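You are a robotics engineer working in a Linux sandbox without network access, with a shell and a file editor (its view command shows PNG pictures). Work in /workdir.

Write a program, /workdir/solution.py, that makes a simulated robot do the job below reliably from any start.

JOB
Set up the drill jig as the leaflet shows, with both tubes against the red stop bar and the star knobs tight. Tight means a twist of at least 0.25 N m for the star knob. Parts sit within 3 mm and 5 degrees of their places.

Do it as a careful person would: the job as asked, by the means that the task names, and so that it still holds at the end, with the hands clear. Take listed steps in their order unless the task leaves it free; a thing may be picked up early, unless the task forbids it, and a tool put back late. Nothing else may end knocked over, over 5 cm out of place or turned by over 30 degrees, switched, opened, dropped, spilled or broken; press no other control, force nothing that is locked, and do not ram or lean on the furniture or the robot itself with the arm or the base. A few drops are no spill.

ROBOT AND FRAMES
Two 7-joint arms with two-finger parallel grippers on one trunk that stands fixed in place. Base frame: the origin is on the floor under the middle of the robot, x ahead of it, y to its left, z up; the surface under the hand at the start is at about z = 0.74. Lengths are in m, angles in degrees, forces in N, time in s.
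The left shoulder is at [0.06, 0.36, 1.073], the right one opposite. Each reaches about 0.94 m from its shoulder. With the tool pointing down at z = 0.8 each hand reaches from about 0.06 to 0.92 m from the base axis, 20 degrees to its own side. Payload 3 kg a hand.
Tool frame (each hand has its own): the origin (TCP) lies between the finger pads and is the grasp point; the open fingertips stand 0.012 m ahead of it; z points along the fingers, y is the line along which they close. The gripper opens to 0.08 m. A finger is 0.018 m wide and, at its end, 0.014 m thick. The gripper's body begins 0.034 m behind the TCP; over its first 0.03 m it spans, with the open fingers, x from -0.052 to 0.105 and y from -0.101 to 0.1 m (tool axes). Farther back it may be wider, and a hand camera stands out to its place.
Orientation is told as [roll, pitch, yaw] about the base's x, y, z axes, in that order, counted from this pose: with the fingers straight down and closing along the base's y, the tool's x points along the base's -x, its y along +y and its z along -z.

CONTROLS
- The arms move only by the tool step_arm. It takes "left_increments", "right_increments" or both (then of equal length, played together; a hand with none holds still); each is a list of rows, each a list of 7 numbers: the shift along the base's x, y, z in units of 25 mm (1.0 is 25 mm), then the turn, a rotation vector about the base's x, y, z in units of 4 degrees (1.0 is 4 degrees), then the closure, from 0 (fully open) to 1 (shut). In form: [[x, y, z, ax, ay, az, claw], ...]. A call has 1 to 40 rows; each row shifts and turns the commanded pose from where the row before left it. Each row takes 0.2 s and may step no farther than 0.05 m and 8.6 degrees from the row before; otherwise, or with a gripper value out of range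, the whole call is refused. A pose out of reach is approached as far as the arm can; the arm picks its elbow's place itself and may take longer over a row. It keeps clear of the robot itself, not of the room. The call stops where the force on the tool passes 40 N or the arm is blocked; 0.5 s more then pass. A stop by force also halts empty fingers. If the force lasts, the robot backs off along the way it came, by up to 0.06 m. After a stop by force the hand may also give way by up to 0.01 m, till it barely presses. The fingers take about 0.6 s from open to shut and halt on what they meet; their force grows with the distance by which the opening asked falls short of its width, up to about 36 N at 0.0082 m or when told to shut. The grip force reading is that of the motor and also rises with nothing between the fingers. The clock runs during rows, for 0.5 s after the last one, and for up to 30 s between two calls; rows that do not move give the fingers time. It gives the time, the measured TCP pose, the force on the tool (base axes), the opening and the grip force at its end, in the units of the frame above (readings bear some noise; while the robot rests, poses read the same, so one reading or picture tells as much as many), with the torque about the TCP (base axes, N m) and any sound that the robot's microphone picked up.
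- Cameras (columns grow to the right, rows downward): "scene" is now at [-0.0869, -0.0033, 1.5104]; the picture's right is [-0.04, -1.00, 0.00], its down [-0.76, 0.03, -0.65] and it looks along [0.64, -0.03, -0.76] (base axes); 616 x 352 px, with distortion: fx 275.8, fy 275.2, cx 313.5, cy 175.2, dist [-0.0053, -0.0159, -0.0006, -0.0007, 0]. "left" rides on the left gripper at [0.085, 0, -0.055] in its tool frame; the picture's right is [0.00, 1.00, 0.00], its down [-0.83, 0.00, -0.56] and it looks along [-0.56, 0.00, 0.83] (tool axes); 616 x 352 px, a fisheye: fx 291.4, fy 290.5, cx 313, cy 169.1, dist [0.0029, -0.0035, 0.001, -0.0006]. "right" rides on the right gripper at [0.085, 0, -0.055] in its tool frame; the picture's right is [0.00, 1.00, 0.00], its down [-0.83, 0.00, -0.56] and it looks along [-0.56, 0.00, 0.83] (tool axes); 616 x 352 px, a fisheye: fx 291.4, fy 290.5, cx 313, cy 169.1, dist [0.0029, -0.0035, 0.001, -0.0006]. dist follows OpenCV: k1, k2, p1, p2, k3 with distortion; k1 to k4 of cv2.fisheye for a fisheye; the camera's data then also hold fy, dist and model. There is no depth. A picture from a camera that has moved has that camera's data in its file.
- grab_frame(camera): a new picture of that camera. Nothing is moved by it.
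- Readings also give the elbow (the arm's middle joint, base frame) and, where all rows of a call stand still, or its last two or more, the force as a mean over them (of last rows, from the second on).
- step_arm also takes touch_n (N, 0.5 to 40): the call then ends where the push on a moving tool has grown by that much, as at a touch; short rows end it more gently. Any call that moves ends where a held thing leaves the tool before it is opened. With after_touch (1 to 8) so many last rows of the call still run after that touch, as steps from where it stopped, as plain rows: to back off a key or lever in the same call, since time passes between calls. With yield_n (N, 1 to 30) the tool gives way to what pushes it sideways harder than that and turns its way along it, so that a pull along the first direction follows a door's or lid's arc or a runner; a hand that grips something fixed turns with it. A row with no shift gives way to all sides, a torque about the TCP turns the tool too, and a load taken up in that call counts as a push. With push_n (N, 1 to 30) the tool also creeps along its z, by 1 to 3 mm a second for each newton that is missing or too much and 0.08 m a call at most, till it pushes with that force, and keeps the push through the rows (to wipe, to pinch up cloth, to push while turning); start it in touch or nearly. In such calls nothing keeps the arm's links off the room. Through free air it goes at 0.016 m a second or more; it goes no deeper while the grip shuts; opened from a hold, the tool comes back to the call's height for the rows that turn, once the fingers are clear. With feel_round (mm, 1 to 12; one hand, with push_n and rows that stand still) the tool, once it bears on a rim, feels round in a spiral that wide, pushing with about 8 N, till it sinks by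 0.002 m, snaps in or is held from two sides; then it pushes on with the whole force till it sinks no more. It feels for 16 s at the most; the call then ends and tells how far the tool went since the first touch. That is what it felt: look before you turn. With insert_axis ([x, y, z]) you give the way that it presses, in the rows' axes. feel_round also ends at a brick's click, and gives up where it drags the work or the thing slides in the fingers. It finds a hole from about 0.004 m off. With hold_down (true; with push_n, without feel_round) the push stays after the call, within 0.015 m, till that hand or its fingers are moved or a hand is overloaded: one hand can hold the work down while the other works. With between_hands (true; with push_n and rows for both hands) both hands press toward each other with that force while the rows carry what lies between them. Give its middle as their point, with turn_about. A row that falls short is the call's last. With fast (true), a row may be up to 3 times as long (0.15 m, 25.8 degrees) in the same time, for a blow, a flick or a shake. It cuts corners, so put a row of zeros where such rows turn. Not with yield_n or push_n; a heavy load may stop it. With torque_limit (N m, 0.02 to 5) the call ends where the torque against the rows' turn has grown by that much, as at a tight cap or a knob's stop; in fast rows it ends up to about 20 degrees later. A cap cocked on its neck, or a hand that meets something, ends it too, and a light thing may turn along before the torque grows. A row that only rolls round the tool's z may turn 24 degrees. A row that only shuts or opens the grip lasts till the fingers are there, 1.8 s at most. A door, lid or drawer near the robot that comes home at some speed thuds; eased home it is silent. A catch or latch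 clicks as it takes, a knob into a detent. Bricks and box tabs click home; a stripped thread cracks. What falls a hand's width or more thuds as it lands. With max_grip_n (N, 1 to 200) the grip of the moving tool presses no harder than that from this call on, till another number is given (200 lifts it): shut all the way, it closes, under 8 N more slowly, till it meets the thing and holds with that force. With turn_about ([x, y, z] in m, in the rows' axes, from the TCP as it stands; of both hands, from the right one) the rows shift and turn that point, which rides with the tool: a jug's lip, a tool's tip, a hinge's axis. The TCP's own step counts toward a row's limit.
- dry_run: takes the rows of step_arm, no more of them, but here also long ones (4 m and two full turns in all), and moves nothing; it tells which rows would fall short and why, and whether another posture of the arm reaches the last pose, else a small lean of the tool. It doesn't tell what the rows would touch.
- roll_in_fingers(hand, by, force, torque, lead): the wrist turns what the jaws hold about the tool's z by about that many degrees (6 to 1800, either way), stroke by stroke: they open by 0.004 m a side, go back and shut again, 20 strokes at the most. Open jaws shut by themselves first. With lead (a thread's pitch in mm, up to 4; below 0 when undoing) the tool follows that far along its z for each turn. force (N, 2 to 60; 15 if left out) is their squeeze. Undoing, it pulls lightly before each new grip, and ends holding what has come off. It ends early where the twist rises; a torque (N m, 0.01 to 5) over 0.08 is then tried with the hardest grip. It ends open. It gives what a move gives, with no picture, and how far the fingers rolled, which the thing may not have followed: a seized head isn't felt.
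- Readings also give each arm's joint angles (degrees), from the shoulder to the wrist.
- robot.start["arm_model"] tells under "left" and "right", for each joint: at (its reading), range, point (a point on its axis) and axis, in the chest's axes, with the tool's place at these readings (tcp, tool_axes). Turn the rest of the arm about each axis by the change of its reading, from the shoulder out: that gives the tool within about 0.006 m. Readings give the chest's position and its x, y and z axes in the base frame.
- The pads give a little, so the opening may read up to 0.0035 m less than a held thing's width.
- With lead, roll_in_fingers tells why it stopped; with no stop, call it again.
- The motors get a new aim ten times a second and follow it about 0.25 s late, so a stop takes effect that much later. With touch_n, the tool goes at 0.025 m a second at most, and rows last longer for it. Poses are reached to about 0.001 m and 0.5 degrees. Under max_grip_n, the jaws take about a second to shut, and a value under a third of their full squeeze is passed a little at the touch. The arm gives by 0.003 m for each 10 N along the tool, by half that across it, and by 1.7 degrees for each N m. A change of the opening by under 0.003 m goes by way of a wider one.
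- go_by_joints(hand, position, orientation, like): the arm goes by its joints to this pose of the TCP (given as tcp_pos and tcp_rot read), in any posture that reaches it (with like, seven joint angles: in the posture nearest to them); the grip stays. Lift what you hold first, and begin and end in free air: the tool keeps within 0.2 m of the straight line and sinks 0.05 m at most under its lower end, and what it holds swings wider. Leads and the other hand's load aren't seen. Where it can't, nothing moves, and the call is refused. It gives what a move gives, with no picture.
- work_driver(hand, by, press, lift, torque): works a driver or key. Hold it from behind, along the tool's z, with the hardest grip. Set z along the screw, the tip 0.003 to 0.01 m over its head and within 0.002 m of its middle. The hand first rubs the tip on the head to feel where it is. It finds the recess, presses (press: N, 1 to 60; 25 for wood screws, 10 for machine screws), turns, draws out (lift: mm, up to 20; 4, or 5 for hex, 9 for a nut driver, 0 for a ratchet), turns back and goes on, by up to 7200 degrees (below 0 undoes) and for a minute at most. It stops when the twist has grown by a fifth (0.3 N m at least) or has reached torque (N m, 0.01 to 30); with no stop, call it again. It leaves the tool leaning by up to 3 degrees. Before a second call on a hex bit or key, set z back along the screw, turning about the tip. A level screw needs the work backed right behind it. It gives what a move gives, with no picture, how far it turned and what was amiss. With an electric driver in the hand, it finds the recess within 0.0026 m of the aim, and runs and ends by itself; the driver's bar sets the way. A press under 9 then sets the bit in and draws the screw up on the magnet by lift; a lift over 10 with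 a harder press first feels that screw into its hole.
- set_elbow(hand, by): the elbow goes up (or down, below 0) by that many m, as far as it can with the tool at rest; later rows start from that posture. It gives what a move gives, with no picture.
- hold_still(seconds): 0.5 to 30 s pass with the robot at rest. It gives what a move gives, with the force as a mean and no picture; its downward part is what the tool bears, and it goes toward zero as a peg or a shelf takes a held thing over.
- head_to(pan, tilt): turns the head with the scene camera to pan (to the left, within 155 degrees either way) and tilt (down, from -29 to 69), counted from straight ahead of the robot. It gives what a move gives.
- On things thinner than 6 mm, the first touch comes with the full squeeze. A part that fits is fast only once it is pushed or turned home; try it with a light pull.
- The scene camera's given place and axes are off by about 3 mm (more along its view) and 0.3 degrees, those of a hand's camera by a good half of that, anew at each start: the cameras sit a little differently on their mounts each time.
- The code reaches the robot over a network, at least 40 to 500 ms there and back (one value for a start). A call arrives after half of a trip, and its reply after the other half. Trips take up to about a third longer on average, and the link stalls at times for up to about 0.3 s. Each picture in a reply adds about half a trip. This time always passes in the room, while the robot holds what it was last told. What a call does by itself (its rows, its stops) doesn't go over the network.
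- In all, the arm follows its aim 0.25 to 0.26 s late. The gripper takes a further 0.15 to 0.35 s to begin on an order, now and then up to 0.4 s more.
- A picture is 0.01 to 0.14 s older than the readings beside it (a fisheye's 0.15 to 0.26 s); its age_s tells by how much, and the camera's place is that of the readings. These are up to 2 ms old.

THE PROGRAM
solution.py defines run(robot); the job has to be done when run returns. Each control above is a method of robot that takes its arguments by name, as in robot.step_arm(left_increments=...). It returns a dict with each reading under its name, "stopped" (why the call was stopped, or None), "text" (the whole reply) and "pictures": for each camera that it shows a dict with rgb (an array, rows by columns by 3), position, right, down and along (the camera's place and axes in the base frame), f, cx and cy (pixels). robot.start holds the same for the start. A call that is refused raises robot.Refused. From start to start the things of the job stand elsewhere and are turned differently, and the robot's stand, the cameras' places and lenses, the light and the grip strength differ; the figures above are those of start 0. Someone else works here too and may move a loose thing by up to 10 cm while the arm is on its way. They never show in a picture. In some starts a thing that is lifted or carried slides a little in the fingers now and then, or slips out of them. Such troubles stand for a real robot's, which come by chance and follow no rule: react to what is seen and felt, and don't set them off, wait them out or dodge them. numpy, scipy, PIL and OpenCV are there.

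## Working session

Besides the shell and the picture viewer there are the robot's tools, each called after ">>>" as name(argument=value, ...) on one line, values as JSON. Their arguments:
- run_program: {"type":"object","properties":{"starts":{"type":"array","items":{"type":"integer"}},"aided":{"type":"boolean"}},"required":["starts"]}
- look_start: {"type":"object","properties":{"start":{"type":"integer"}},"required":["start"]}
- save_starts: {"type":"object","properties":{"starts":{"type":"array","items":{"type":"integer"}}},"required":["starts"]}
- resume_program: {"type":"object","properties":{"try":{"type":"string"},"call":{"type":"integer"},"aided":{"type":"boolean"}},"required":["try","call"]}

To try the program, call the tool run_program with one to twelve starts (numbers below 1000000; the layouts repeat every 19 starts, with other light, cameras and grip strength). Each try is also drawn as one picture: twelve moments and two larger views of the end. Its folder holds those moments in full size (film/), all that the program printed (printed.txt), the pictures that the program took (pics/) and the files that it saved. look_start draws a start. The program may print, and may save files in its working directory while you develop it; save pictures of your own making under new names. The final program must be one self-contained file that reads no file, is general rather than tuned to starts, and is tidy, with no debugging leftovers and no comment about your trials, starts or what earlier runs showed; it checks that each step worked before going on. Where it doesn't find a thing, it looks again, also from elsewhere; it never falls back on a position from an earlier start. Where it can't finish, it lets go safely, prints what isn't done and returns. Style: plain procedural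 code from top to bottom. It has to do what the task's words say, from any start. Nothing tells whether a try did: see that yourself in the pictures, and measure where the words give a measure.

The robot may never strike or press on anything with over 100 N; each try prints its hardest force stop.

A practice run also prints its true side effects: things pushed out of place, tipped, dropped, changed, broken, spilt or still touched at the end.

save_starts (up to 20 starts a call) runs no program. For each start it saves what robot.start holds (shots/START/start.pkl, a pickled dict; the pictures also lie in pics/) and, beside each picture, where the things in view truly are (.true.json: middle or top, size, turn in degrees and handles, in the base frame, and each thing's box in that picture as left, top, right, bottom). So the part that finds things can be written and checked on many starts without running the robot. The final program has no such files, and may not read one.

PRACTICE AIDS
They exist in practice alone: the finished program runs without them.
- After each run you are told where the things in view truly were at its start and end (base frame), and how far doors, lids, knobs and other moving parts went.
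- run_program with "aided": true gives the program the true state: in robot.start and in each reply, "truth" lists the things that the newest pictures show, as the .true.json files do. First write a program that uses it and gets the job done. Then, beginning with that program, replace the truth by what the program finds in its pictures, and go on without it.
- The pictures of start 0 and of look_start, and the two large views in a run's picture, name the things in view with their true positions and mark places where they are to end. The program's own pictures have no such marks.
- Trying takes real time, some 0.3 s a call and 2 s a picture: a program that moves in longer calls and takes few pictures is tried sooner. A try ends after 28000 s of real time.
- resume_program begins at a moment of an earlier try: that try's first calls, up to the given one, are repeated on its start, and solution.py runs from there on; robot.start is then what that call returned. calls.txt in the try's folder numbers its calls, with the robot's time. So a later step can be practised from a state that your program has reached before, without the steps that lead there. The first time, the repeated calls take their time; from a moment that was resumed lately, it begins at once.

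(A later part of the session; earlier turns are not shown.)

```bash
cd /workdir && ls -la . src dev runs && cat src/10_geometry.py src/20_camera.py
```

```text
.:
total 96
drwxr-xr-x  9 agent agent  4096 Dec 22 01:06 .
drwxr-xr-x 22 root  root   4096 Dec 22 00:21 ..
drwxr-xr-x  2 agent agent  4096 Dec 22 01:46 dev
drwxr-xr-x  2 agent agent  4096 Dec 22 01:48 my
drwxr-xr-x  2 agent agent  4096 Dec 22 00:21 pics
drwxr-xr-x 30 agent agent  4096 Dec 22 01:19 runs
drwxr-xr-x 21 agent agent  4096 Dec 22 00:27 shots
-rw-r--r--  1 agent agent 59226 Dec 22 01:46 solution.py
drwxr-xr-x  2 agent agent  4096 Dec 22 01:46 src
drwxr-xr-x  3 agent agent  4096 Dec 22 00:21 start0

dev:
total 168
drwxr-xr-x 2 agent agent  4096 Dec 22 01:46 .
drwxr-xr-x 9 agent agent  4096 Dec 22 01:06 ..
-rwxr-xr-x 1 agent agent   184 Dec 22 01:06 build.sh
-rw-r--r-- 1 agent agent   409 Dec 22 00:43 cal3.pkl
-rw-r--r-- 1 agent agent  1595 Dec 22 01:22 data.py
-rw-r--r-- 1 agent agent  1836 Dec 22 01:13 exp_survey.py
-rw-r--r-- 1 agent agent  5470 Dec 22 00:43 fit.py
-rw-r--r-- 1 agent agent   250 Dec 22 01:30 run14.sh
-rw-r--r-- 1 agent agent 59226 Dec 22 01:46 sol.py
-rw-r--r-- 1 agent agent   758 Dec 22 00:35 t1.py
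-rw-r--r-- 1 agent agent  1722 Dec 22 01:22 t10.py
-rw-r--r-- 1 agent agent   876 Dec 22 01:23 t11.py
-rw-r--r-- 1 agent agent   844 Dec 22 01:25 t12.py
-rw-r--r-- 1 agent agent   389 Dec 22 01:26 t13.py
-rw-r--r-- 1 agent agent  2148 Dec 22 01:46 t14.py
-rw-r--r-- 1 agent agent   904 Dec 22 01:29 t15.py
-rw-r--r-- 1 agent agent  1136 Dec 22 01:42 t16.py
-rw-r--r-- 1 agent agent  1072 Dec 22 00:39 t2.py
-rw-r--r-- 1 agent agent   930 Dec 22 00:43 t3.py
-rw-r--r-- 1 agent agent   824 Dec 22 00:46 t4.py
-rw-r--r-- 1 agent agent  3229 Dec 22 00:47 t5.py
-rw-r--r-- 1 agent agent   474 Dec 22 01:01 t6.py
-rw-r--r-- 1 agent agent  1425 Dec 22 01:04 t7.py
-rw-r--r-- 1 agent agent   309 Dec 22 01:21 t8.py
-rw-r--r-- 1 agent agent   686 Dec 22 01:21 t9.py
-rw-r--r-- 1 agent agent  3014 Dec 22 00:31 vis.py
-rw-r--r-- 1 agent agent  2631 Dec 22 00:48 xlib.py

runs:
total 120
drwxr-xr-x 30 agent agent 4096 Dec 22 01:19 .
drwxr-xr-x  9 agent agent 4096 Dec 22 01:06 ..
drwxr-xr-x  3 agent agent 4096 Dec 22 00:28 002_start3
drwxr-xr-x  4 agent agent 4096 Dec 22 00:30 003_start3
drwxr-xr-x  4 agent agent 4096 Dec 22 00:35 004_start3
drwxr-xr-x  4 agent agent 4096 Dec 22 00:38 005_start3
drwxr-xr-x  4 agent agent 4096 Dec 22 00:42 006_start3
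drwxr-xr-x  4 agent agent 4096 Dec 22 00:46 007_start3
drwxr-xr-x  4 agent agent 4096 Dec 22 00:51 008_start3
drwxr-xr-x  4 agent agent 4096 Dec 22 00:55 009_start3
drwxr-xr-x  4 agent agent 4096 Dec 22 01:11 010_start0
drwxr-xr-x  4 agent agent 4096 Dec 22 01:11 010_start1
drwxr-xr-x  4 agent agent 4096 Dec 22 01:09 010_start2
drwxr-xr-x  4 agent agent 4096 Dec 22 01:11 010_start3
drwxr-xr-x  4 agent agent 4096 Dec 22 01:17 011_start10
drwxr-xr-x  4 agent agent 4096 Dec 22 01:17 011_start2
drwxr-xr-x  4 agent agent 4096 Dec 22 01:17 011_start4
drwxr-xr-x  4 agent agent 4096 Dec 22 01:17 011_start5
drwxr-xr-x  4 agent agent 4096 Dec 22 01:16 011_start6
drwxr-xr-x  4 agent agent 4096 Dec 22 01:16 011_start7
drwxr-xr-x  4 agent agent 4096 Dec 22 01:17 011_start8
drwxr-xr-x  4 agent agent 4096 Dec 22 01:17 011_start9
drwxr-xr-x  4 agent agent 4096 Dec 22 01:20 012_start11
drwxr-xr-x  4 agent agent 4096 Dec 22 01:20 012_start12
drwxr-xr-x  4 agent agent 4096 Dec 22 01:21 012_start13
drwxr-xr-x  4 agent agent 4096 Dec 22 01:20 012_start14
drwxr-xr-x  4 agent agent 4096 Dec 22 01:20 012_start15
drwxr-xr-x  4 agent agent 4096 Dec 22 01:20 012_start16
drwxr-xr-x  4 agent agent 4096 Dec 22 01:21 012_start17
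drwxr-xr-x  4 agent agent 4096 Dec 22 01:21 012_start18

src:
total 76
drwxr-xr-x 2 agent agent  4096 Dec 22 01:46 .
drwxr-xr-x 9 agent agent  4096 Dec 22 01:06 ..
-rw-r--r-- 1 agent agent 11584 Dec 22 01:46 10_geometry.py
-rw-r--r-- 1 agent agent 11575 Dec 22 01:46 20_camera.py
-rw-r--r-- 1 agent agent  2417 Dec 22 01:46 25_room.py
-rw-r--r-- 1 agent agent  9859 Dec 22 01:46 30_arm.py
-rw-r--r-- 1 agent agent 10348 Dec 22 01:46 35_find.py
-rw-r--r-- 1 agent agent  6082 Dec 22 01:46 40_setup.py
-rw-r--r-- 1 agent agent  7361 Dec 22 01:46 50_plan.py
"""Sets up the drill jig as its leaflet shows.

Order: four saddles, stop bar, two tubes, two straps, two black bushes, two brass bushes, two
star knobs. Things are found by fitting their known shapes to camera pictures. Poses are 4 x 4
matrices in metres; shapes are given in millimetres.
"""
import itertools
import math

import cv2
import numpy as np
from scipy.spatial import ConvexHull
from scipy.spatial.transform import Rotation

MM = 0.001
CELL = 2 * MM
HANDS = ("left", "right")
SIDE = {"left": 1, "right": -1}
DOWN = np.diag([-1.0, 1.0, -1.0, 1.0])

# What the program knows at the moment: the last readings, calibration, and the things found.
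world = {}


# ---------------------------------------------------------------------------- poses

def shift(x=0.0, y=0.0, z=0.0):
    pose = np.eye(4)
    pose[:3, 3] = x, y, z
    return pose


def spin(vector):
    """The pose turned by a rotation vector in radians."""
    pose = np.eye(4)
    pose[:3, :3] = cv2.Rodrigues(np.asarray(vector, float))[0]
    return pose


def turn(axis, degrees):
    return spin(np.eye(3)["xyz".index(axis)] * math.radians(degrees))


def inverse(pose):
    return np.linalg.inv(pose)


def apply(pose, points):
    return points @ pose[:3, :3].T + pose[:3, 3]


def placed_at(pose, place):
    pose = pose.copy()
    pose[:3, 3] = place
    return pose


def turn_between(a, b):
    """The rotation vector in degrees (base axes) that takes pose a to pose b."""
    return Rotation.from_matrix(b[:3, :3] @ a[:3, :3].T).as_rotvec(degrees=True)


def length(vector):
    return float(np.linalg.norm(vector))


def unit(vectors):
    return vectors / (np.linalg.norm(vectors, axis=-1, keepdims=True) + 1e-12)


def angle(a, b):
    return math.degrees(math.acos(np.clip(unit(a) @ unit(b), -1, 1)))


def heading(vector):
    return math.degrees(math.atan2(vector[1], vector[0]))


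# ---------------------------------------------------------------------------- shapes

def prism(outline, low, high, axis=2, smooth=False):
    """An outline drawn out along an axis: its edges, and the planes of its convex hull."""
    outline = np.array(outline, float)
    following = np.roll(outline, -1, 0)
    if np.sum(outline[:, 0] * following[:, 1] - outline[:, 1] * following[:, 0]) < 0:
        outline = outline[::-1]
    axes = np.roll(np.eye(3), 2 - axis, axis=0)
    foot, top = (np.c_[outline, np.full(len(outline), z)] @ axes * MM for z in (low, high))
    run = np.roll(foot, -1, 0) - foot
    walls = unit(np.cross(run, axes[2]))
    edges = []
    for i, wall in enumerate(walls):
        edges.append((foot[i], foot[i] + run[i], wall, -axes[2], False))
        edges.append((top[i], top[i] + run[i], wall, axes[2], False))
        edges.append((foot[i], top[i], wall, walls[i - 1], smooth))
    hull = ConvexHull(outline * MM).equations
    return {"edges": edges, "corners": np.vstack([foot, top]),
            "normals": np.vstack([hull[:, :2] @ axes[:2], -axes[2], axes[2]]),
            "offsets": np.r_[-hull[:, 2], -low * MM, high * MM]}


def block(x0, x1, y0, y1, z0, z1):
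    return prism([(x0, y0), (x1, y0), (x1, y1), (x0, y1)], z0, z1)


def circle(a, b, radius, sides, lobe=0.0):
    around = np.arange(sides) * 2 * np.pi / sides
    radius = radius + lobe * np.cos(6 * around)
    return np.c_[a + radius * np.cos(around), b + radius * np.sin(around)]


def rod(a, b, radius, low, high, axis=2, sides=24):
    return prism(circle(a, b, radius, sides), low, high, axis, smooth=True)


def rim(outline, level, axis=2, facing=1):
    """A line on a flat face, such as the mouth of a hole."""
    axes = np.roll(np.eye(3), 2 - axis, axis=0)
    points = np.c_[outline, np.full(len(outline), level)] @ axes * MM
    normal = facing * axes[2]
    return {"edges": [(points[i - 1], points[i], normal, normal, False) for i in range(len(points))]}


def inside(solids, points):
    found = np.zeros(len(points), bool)
    for solid in solids:
        found |= (points @ solid["normals"].T < solid["offsets"]).all(1)
    return found


def hidden(solids, eye, points):
    """Which points the solids hide from the eye."""
    found = np.zeros(len(points), bool)
    ways = unit(eye - points)
    for solid in solids:
        room = solid["offsets"] - 0.2 * MM - points @ solid["normals"].T
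        slope = ways @ solid["normals"].T
        slope[np.abs(slope) < 1e-9] = 1e-9
        crossing = room / slope
        found |= np.where(slope < 0, crossing, 0).max(1).clip(0) < np.where(slope > 0, crossing, 9).min(1)
    return found


def shape(pieces, spacing=2.0):
    """Solids and rims as one shape, with points spread along the edges that can be seen."""
    solids = [piece for piece in pieces if "normals" in piece]
    samples = []
    for piece in pieces:
        rows = []
        for start, end, face_a, face_b, smooth in piece["edges"]:
            count = max(1, round(length(end - start) / MM / spacing))
            rows += [np.r_[start + (i + 0.5) / count * (end - start), unit(end - start), face_a, face_b, smooth]
                     for i in range(count)]
        rows = np.array(rows)
        if "normals" in piece:
            others = [solid for solid in solids if solid is not piece]
            points, a, b = rows[:, :3], rows[:, 6:9], rows[:, 9:12]
            rows = rows[~(inside(others, points + (a - b) * 0.1 * MM) | inside(others, points + (b - a) * 0.1 * MM))]
        samples.append(rows)
    rows = np.vstack(samples)
    corners = np.vstack([solid["corners"] for solid in solids])
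    middle = (corners.min(0) + corners.max(0)) / 2
    return {"points": rows[:, :3], "ways": rows[:, 3:6], "face_a": rows[:, 6:9], "face_b": rows[:, 9:12],
            "smooth": rows[:, 12] > 0, "solids": solids, "corners": corners, "middle": middle,
            "radius": np.linalg.norm(corners - middle, axis=1).max()}


def skin(solids, spacing):
    """Points all over the surface of the solids."""
    points = []
    for solid in solids:
        for a, b, c in solid["corners"][ConvexHull(solid["corners"]).simplices]:
            count = math.ceil(max(length(b - a), length(c - a), length(c - b)) / (spacing * MM))
            points += [a + (i * (b - a) + j * (c - a)) / count
                       for i in range(count + 1) for j in range(count + 1 - i)]
    points = np.array(points)
    corners = np.vstack([solid["corners"] for solid in solids])
    return np.vstack([corners, points[np.unique(np.round(points / (spacing * MM)), axis=0, return_index=True)[1]]])


def eyelets(apart):
    return [piece for y in (-apart, apart) for piece in (rod(0, y, 6.75, 0, 8), rim(circle(0, y, 3.5, 12), 8))]


# A part's z points up as it sits in the jig and its y runs along its length.
BUSH = shape([rod(0, 0, 9.2, 11.5, 23), rod(0, 0, 5.8, 0, 11.5), rim(circle(0, 0, 3, 12), 23)])
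SHAPES = {
    "saddle": shape([prism([(0, 0), (15 * s, 0), (15 * s, 30), (13.5 * s, 30), (0, 16.5)], -12, 12, 0)
                     for s in (1, -1)] + eyelets(20.6)),
    "stop bar": shape([block(-8, 8, -50, 50, 0, 44.5)] + eyelets(55.6), 3),
    "tube": shape([rod(0, 0, 12.5, -100, 100, 1, 32), rim(circle(0, 0, 10.5, 24), 100, 1),
                   rim(circle(0, 0, 10.5, 24), -100, 1, -1)], 4),
    "strap": shape([block(-13, 13, -49, 49, 4, 16)]
                   + [prism([(a * s, 0), (b * s, 0), (c * s, 4), (a * s, 4)], -13, 13, 0)
                      for s in (1, -1) for a, b, c in ((49, 44.6, 40.6), (19, 23.4, 27.4))]
                   + [rim(circle(0, y, radius, 16), level, 2, facing) for level, facing in ((16, 1), (4, -1))
                      for y, radius in ((-34, 6.3), (0, 4.3), (34, 6.3))], 3),
    "black bush": BUSH,
    "brass bush": BUSH,
    "star knob": shape([prism(circle(0, 0, 17.4, 48, -1.15), 25, 34.5, smooth=True),
                        prism(circle(0, 0, 15.6, 48, -1.05), 34.5, 37, smooth=True), rod(0, 0, 7, 0, 25)]),
}


def resting(form, attitude):
    """The pose in which the shape, so turned, lies on the plane z = 0 with its middle over the origin."""
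    x, y, _ = apply(attitude, form["middle"])
    return shift(-x, -y, -apply(attitude, form["corners"])[:, 2].min()) @ attitude


MATERIALS = {"stop bar": "red", "strap": "blue", "tube": "steel", "star knob": "black", "saddle": "grey",
             "brass bush": "brass", "black bush": "black", "plate": "grey", "small rack": "steel", "tube rack": "grey",
             "leaflet": "white"}
COUNTS = {"stop bar": 1, "strap": 2, "tube": 2, "star knob": 2, "saddle": 4, "brass bush": 2, "black bush": 2}

# The ways in which a part can lie, as turns about its y axis, each with the turn about the vertical
# after which it looks the same again. The first is the way it sits in the jig.
LIES = {kind: [(resting(SHAPES[kind], turn("y", tip)), repeat) for tip, repeat in ways] for kind, ways in {
    "saddle": ((0, 180), (90, 360), (180, 180)),
    "stop bar": ((0, 180), (90, 360), (180, 180)),
    "tube": ((0, 180),),
    "strap": ((0, 180), (90, 360), (180, 180)),
    "black bush": ((0, 1), (90, 360), (180, 1)),
    "brass bush": ((0, 1), (90, 360), (180, 1)),
    "star knob": ((0, 60), (75, 360), (180, 60))}.items()}

# The base plate has its origin in the middle of its top face, and its y points to the stop bar.
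PLATE_THICKNESS = 16
PLATE = shape([block(-80, 80, -145, 145, -PLATE_THICKNESS, 0)]
              + [rod(0, y, 4, 0, 70, sides=16) for y in (-42, 42)]
              + [rod(x * s, y, 2.5, 0, 11, sides=10) for s in (1, -1)
                 for x, y in ((13.4, 80), (54.6, 80), (13.4, -80), (54.6, -80), (55.6, 108.5))]
              + [rod(70 * s, 135 * t, 6, 0, 4, sides=12) for s in (1, -1) for t in (1, -1)], 4)
SMALL_RACK = shape([block(-50, 10, -89, 89, 0, 5), block(10, 50, -89, 89, 0, 15)]
                   + [rim(circle(30, y, 6.5, 12), 15) for y in (-75, -25, 25, 75)]
                   + [rod(-31, y, 3, 5, 17, sides=8) for y in (-40, 40)]
                   + [rod(-35, y, 5, 5, 8, sides=12) for y in (-77, 77)], 5)
TUBE_RACK = shape([block(-57, 57, -68.5, 68.5, 0, 4)] + [rod(x, 0, 4.5, 4, 7, sides=12) for x in (-49, 49)]
                  + [prism([(z, s * x) for z, x in profile], y, y + 11, 1) for y in (-65, 54) for s in (1, -1)
                     for profile in ([(4, 53), (27, 53), (27, 44.7), (12.3, 30), (4, 30)],
                                     [(4, 0), (27, 0), (27, 15.3), (12.3, 30), (4, 30)])], 5)
LEAFLET = shape([prism([(0, 0), (0, 3), (262, 143), (0, 180)], -210, 210, 1)], 10)
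LEAFLET_FOOT = shape([block(0, 16, -210, 210, 0, 1)], 10)
BINS_BEHIND, BINS_HEIGHT = 0.288, 0.16
SHAPES.update({"plate": PLATE, "small rack": SMALL_RACK, "tube rack": TUBE_RACK, "leaflet": LEAFLET})


def fingers(opening):
    half = opening / MM / 2
    return [prism([(s * half, 12.3), (s * (half + 14.5), 12.3), (s * (half + 14.5), -4.5), (s * half, -4.5)],
                  -9, 9, 0) for s in (1, -1)] + [
            prism([(s * (half + 4), -4.5), (s * (half + 14.5), 10), (s * (half + 26), -21), (s * (half + 26), -35),
                   (s * (half + 4), -35)], -10.5, 10.5, 0) for s in (1, -1)]


# The gripper's body, the box on its back, the camera and the wrist, in the tool frame.
HAND_BODY = [prism([(-34, -19), (-34, 19), (-100, 32), (-126, 32), (-126, -32), (-100, -32)], -103, 103, 1),
             block(-53, -25, -19, 19, -82, -41),
             prism([(-46, 92), (-65, 106), (-80, 87), (-60, 72)], -15, 15, 1),
             rod(0, 0, 46, -200, -105, sides=12), block(-30, 30, 0, 92, -162, -116)]
FINGERTIP = 0.0123
PAD_CENTRE = 0.0045
CAMERA_PLACE = np.array([0.085, 0.0, -0.055])
CAMERA_VIEW = np.array([-0.562, 0.0, 0.827])


# ---------------------------------------------------------------------------- pictures

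def project(picture, points):
    """Pixel places of points given in the base frame."""
    x, y, z = np.moveaxis((points - picture["pose"][:3, 3]) @ picture["pose"][:3, :3], -1, 0)
    k = picture["dist"]
    if picture["model"] == "fisheye":
        off = np.hypot(x, y) + 1e-12
        theta = np.arctan2(off, z)
        t2 = theta * theta
        scale = theta * (1 + t2 * (k[0] + t2 * (k[1] + t2 * (k[2] + t2 * k[3])))) / off
        u, v = x * scale, y * scale
    else:
        a, b = x / np.maximum(z, MM), y / np.maximum(z, MM)
        r2 = np.minimum(a * a + b * b, 3)
        scale = 1 + r2 * (k[0] + r2 * (k[1] + r2 * k[4]))
        u = a * scale + 2 * k[2] * a * b + k[3] * (r2 + 2 * a * a)
        v = b * scale + k[2] * (r2 + 2 * b * b) + 2 * k[3] * a * b
    return np.stack([picture["cx"] + picture["f"] * u, picture["cy"] + picture["fy"] * v], -1)


def sample(image, pixels, how=cv2.INTER_LINEAR):
    """The image's values at pixel places of any layout; zero outside the image."""
    flat = pixels.reshape(-1, 2).astype(np.float32)
    padded = np.vstack([flat, np.zeros((-len(flat) % 256, 2), np.float32)]).reshape(-1, 256, 2)
    values = cv2.remap(image, padded, None, how)
    return values.reshape(-1, *image.shape[2:])[:len(flat)].reshape(*pixels.shape[:-1], *image.shape[2:])


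def silhouette(picture, solids, pose, grow=0):
    mask = np.zeros(picture["rgb"].shape[:2], np.uint8)
    for solid in solids:
        half = len(solid["corners"]) // 2
        ends = [np.arange(2 * half), np.r_[np.roll(np.arange(half), 1), np.roll(np.arange(half), 1) + half]]
        corners = apply(pose, solid["corners"])
        lines = [(corners[ends[0]], corners[ends[1]]), (corners[:half], corners[half:])]
        points = np.vstack([a + (b - a) * s for a, b in lines for s in np.arange(6) / 6])
        points = points[(points - picture["pose"][:3, 3]) @ picture["pose"][:3, 2] > 0]
        if len(points):
            cv2.fillConvexPoly(mask, cv2.convexHull(np.round(project(picture, points) * 8).astype(np.int32)), 1, shift=3)
    if grow:
        mask = cv2.dilate(mask, cv2.getStructuringElement(cv2.MORPH_ELLIPSE, (2 * grow + 1,) * 2))
    return mask > 0


def develop(raw, camera):
    """A picture with its corrected pose, its edge and colour maps, and the area free of the hand."""
    picture = {key: raw[key] for key in ("rgb", "f", "fy", "cx", "cy", "dist", "model")}
    given = np.eye(4)
    given[:3] = np.array([raw["right"], raw["down"], raw["along"], raw["position"]]).T
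    picture.update(camera=camera, given=given, pose=world["bias"][camera] @ given @ world["mount"][camera])
    rows, columns = np.indices(raw["rgb"].shape[:2])
    free = (np.minimum(rows, rows.max() - rows) > 3) & (np.minimum(columns, columns.max() - columns) > 3)
    if camera in HANDS:
        free &= np.hypot(columns - raw["cx"], rows - raw["cy"]) < raw["f"]
        free &= ~silhouette(picture, fingers(opening(camera)) + HAND_BODY[:1], tool_pose(camera), 3)
    picture["free"] = free.astype(np.float32)
    return analyse(picture)


def edge_map(tone):
    """Edges as vectors of twice their normal's angle, of a length from 0 to 1."""
    soft = cv2.GaussianBlur(tone, (0, 0), 0.6)
    gx, gy = (cv2.Sobel(soft, cv2.CV_32F, *order) / 8 for order in ((1, 0), (0, 1)))
    tensor = np.dstack([(gx * gx - gy * gy).sum(2), (2 * gx * gy).sum(2), (gx * gx + gy * gy).sum(2)])
    tensor = cv2.GaussianBlur(tensor, (0, 0), 0.8)
    return tensor[..., :2] / (tensor[..., 2:] + 25)


def analyse(picture):
    rgb = picture["rgb"].astype(np.float32)
    # Changes of hue count for more than changes of brightness, which may be mere shadows.
    tone = 100 * np.log(rgb + 25)
    picture["tone"] = 3 * tone - 2 * tone.mean(2, keepdims=True)
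    picture["edges"] = edge_map(picture["tone"]) * picture["free"][..., None]

    # Colours are measured against the bench's wood, which takes out the light and the colour cast.
    logs = np.log(cv2.GaussianBlur(rgb, (0, 0), 0.8) + 6)
    colour = np.dstack([logs[..., 0] - logs[..., 1], logs[..., 1] - logs[..., 2], logs.mean(2)])
    wood = ((np.abs(colour[..., 0] - 0.27) < 0.17) & (np.abs(colour[..., 1] - 0.45) < 0.25)
            & (colour[..., 2] > 3.8) & (picture["free"] > 0))
    if wood.mean() > 0.08:
        world["wood"][picture["camera"]] = np.median(colour[wood], axis=0)
    reference = world["wood"].get(picture["camera"], np.array([0.25, 0.42, 4.6]))
    picture["colour"] = (colour - reference).astype(np.float32)
    return picture


def ramp(values, zero, one):
    return np.clip((values - zero) / (one - zero), 0, 1)


def colour_map(picture, name):
    """How much each pixel looks like the named material, from 0 to 1."""
    if name not in picture:
        red, yellow, light = np.moveaxis(picture["colour"], -1, 0)
        plain = ramp(np.abs(red + 0.15), 0.35, 0.22) * ramp(yellow, -0.6, -0.48)
        grey = plain * ramp(yellow, -0.06, -0.2)
        picture[name] = picture["free"] * {
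            "wood": lambda: ramp(np.abs(red), 0.16, 0.08) * ramp(np.abs(yellow), 0.22, 0.12),
            "red": lambda: ramp(red, 0.25, 0.45),
            "blue": lambda: ramp(red, -0.5, -0.7) * ramp(yellow, -0.4, -0.55),
            "grey": lambda: grey,
            "steel": lambda: grey * ramp(light, -0.95, -0.6),
            "white": lambda: grey * ramp(light, -0.05, 0.15),
            "black": lambda: plain * ramp(light, -0.35, -0.6) * ramp(yellow, 0.0, -0.15),
            "brass": lambda: ramp(yellow - 0.8 * red.clip(0), 0.04, 0.09) * ramp(np.abs(red), 0.3, 0.2),
        }[name]().astype(np.float32)
    return picture[name]


# ---------------------------------------------------------------------------- fitting shapes to pictures

def seen_edges(picture, form, pose, cover=()):
    """The shape's edge points in view: places, pixels, outward pixel normals, and which lie on the outline."""
    eye = picture["pose"][:3, 3]
    local_eye = apply(inverse(pose), eye)
    front_a, front_b = (np.sum((local_eye - form["points"]) * form[face], 1) > 0 for face in ("face_a", "face_b"))
    chosen = np.nonzero(np.where(form["smooth"], front_a != front_b, front_a | front_b))[0]
    chosen = chosen[~hidden(form["solids"], local_eye, form["points"][chosen])]
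    points = apply(pose, form["points"][chosen])
    keep = np.ones(len(points), bool)
    for other, other_pose in cover:
        back = inverse(other_pose)
        keep &= ~hidden(other["solids"], apply(back, eye), apply(back, points))
    chosen, points = chosen[keep], points[keep]
    pixels = project(picture, points)
    along = project(picture, points + form["ways"][chosen] @ pose[:3, :3].T * 0.2 * MM) - pixels
    normals = unit(np.c_[-along[:, 1], along[:, 0]])
    outward = (form["face_a"][chosen] + form["face_b"][chosen]) @ pose[:3, :3].T
    flip = np.sum((project(picture, points + outward * 0.2 * MM) - pixels) * normals, 1) < 0
    normals[flip] *= -1
    return points, pixels, normals, (front_a != front_b)[chosen]


def nearest_edges(picture, pixels, normals, reach):
    """How far along each normal the picture's edge lies, and how far it can be trusted."""
    steps = np.arange(-reach - 1, reach + 1.01, 0.5)
    line = pixels[:, None] + steps[None, :, None] * normals[:, None]
    across = np.c_[-normals[:, 1], normals[:, 0]][:, None]
    profile = sum(sample(picture["tone"], line + s * across, cv2.INTER_CUBIC) for s in (-1, 0, 1)) / 3
    slope = np.linalg.norm(profile[:, 2:] - profile[:, :-2], axis=2)
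    middle = slope[:, 1:-1]
    merit = middle * (middle >= slope[:, 2:]) * (middle >= slope[:, :-2]) * np.exp(-0.5 * (steps[2:-2] / reach) ** 2)
    best, row = merit.argmax(1), np.arange(len(pixels))
    before, peak, after = slope[row, best], slope[row, best + 1], slope[row, best + 2]
    offset = steps[best + 2] + 0.25 * np.clip((before - after) / (before - 2 * peak + after - 1e-6), -1, 1)
    usable = sample(picture["free"], pixels + offset[:, None] * normals) > 0.99
    return offset, ramp(peak, 2, 14) * usable * (merit.max(1) > 0)


def edge_equations(picture, form, pose, reach, cover):
    """Weighted equations between small shifts of the shape's points and the edges in the picture."""
    points, pixels, normals, _ = seen_edges(picture, form, pose, cover)
    usable = sample(picture["free"], pixels) > 0.99 if len(points) else np.zeros(0, bool)
    if not usable.any():
        return np.zeros((0, 3)), np.zeros((0, 3)), np.zeros(0), np.zeros(0)
    points, pixels, normals = points[usable], pixels[usable], normals[usable]
    offset, trust = nearest_edges(picture, pixels, normals, reach)
    gains = np.stack([np.sum((project(picture, points + step * 0.1 * MM) - pixels) * normals, 1) * 10
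                      for step in np.eye(3)], 1)
    return points, gains, offset, trust


def motion_gains(points, gains, centre, axes):
    """Pixels per millimetre along, and per degree about, three axes through a centre."""
    return np.c_[gains @ axes, np.cross(points - centre, gains) @ axes / MM * math.radians(1)]


def moved(pose, centre, axes, motion):
    return shift(*(centre + axes @ motion[:3] * MM)) @ spin(np.radians(axes @ motion[3:])) @ shift(*-centre) @ pose


def solve(rows, offset, trust, reach, spread, so_far):
    """One robust step; spread tells how far each unknown may be expected to move in all."""
    stiffness = np.diag(4 / (np.asarray(spread, float) + 1e-4) ** 2)
    step = np.zeros(len(so_far))
    for scale in (reach, reach / 2, reach / 4, reach / 4):
        weighted = rows.T * (trust / (1 + ((offset - rows @ step) / scale) ** 2))
        step = np.linalg.solve(weighted @ rows + stiffness, weighted @ offset - stiffness @ so_far)
    return step


def align(pictures, form, pose, spread, reaches=(4, 3, 2, 2), axes=np.eye(3), cover=()):
    """Moves the pose onto the edges in the pictures. Spread: mm along and degrees about the axes."""
    total = np.zeros(6)
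    for reach in reaches:
        centre = apply(pose, form["middle"])
        points, gains, offset, trust = (np.concatenate(part) for part in
                                        zip(*[edge_equations(p, form, pose, reach, cover) for p in pictures]))
        step = solve(motion_gains(points, gains, centre, axes), offset, trust, reach, spread, total)
        pose = moved(pose, centre, axes, step)
        total += step
    return pose


def likeness(picture, form, pose, material, offsets=np.zeros((1, 3)), cover=()):
    """For each offset of the pose: how well the edges agree, the colour inside and outside, and the share in view."""
    _, pixels, normals, outline = seen_edges(picture, form, pose, cover)
    if outline.sum() < 8:
        return np.zeros((4, len(offsets)))
    if len(offsets) > 1:
        pixels, normals, outline = (part[::len(outline) // 120 + 1] for part in (pixels, normals, outline))
    centre = apply(pose, form["middle"])
    pixels = pixels + (project(picture, centre + offsets) - project(picture, centre))[:, None]
    doubled = np.c_[normals[:, 0] ** 2 - normals[:, 1] ** 2, 2 * normals[:, 0] * normals[:, 1]]
    weight = np.where(outline, 1.0, 0.5) * (sample(picture["free"], pixels) > 0.99)
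    edge = np.sum(np.sum(sample(picture["edges"], pixels) * doubled, 2) * weight, 1) / (weight.sum(1) + 5)
    paint = colour_map(picture, material)
    share = weight * outline
    inner, outer = (np.sum(sample(paint, pixels + s * normals) * share, 1) / (share.sum(1) + 3) for s in (-2.5, 3.0))
    return np.array([edge, inner, outer, (weight > 0).mean(1)])
```

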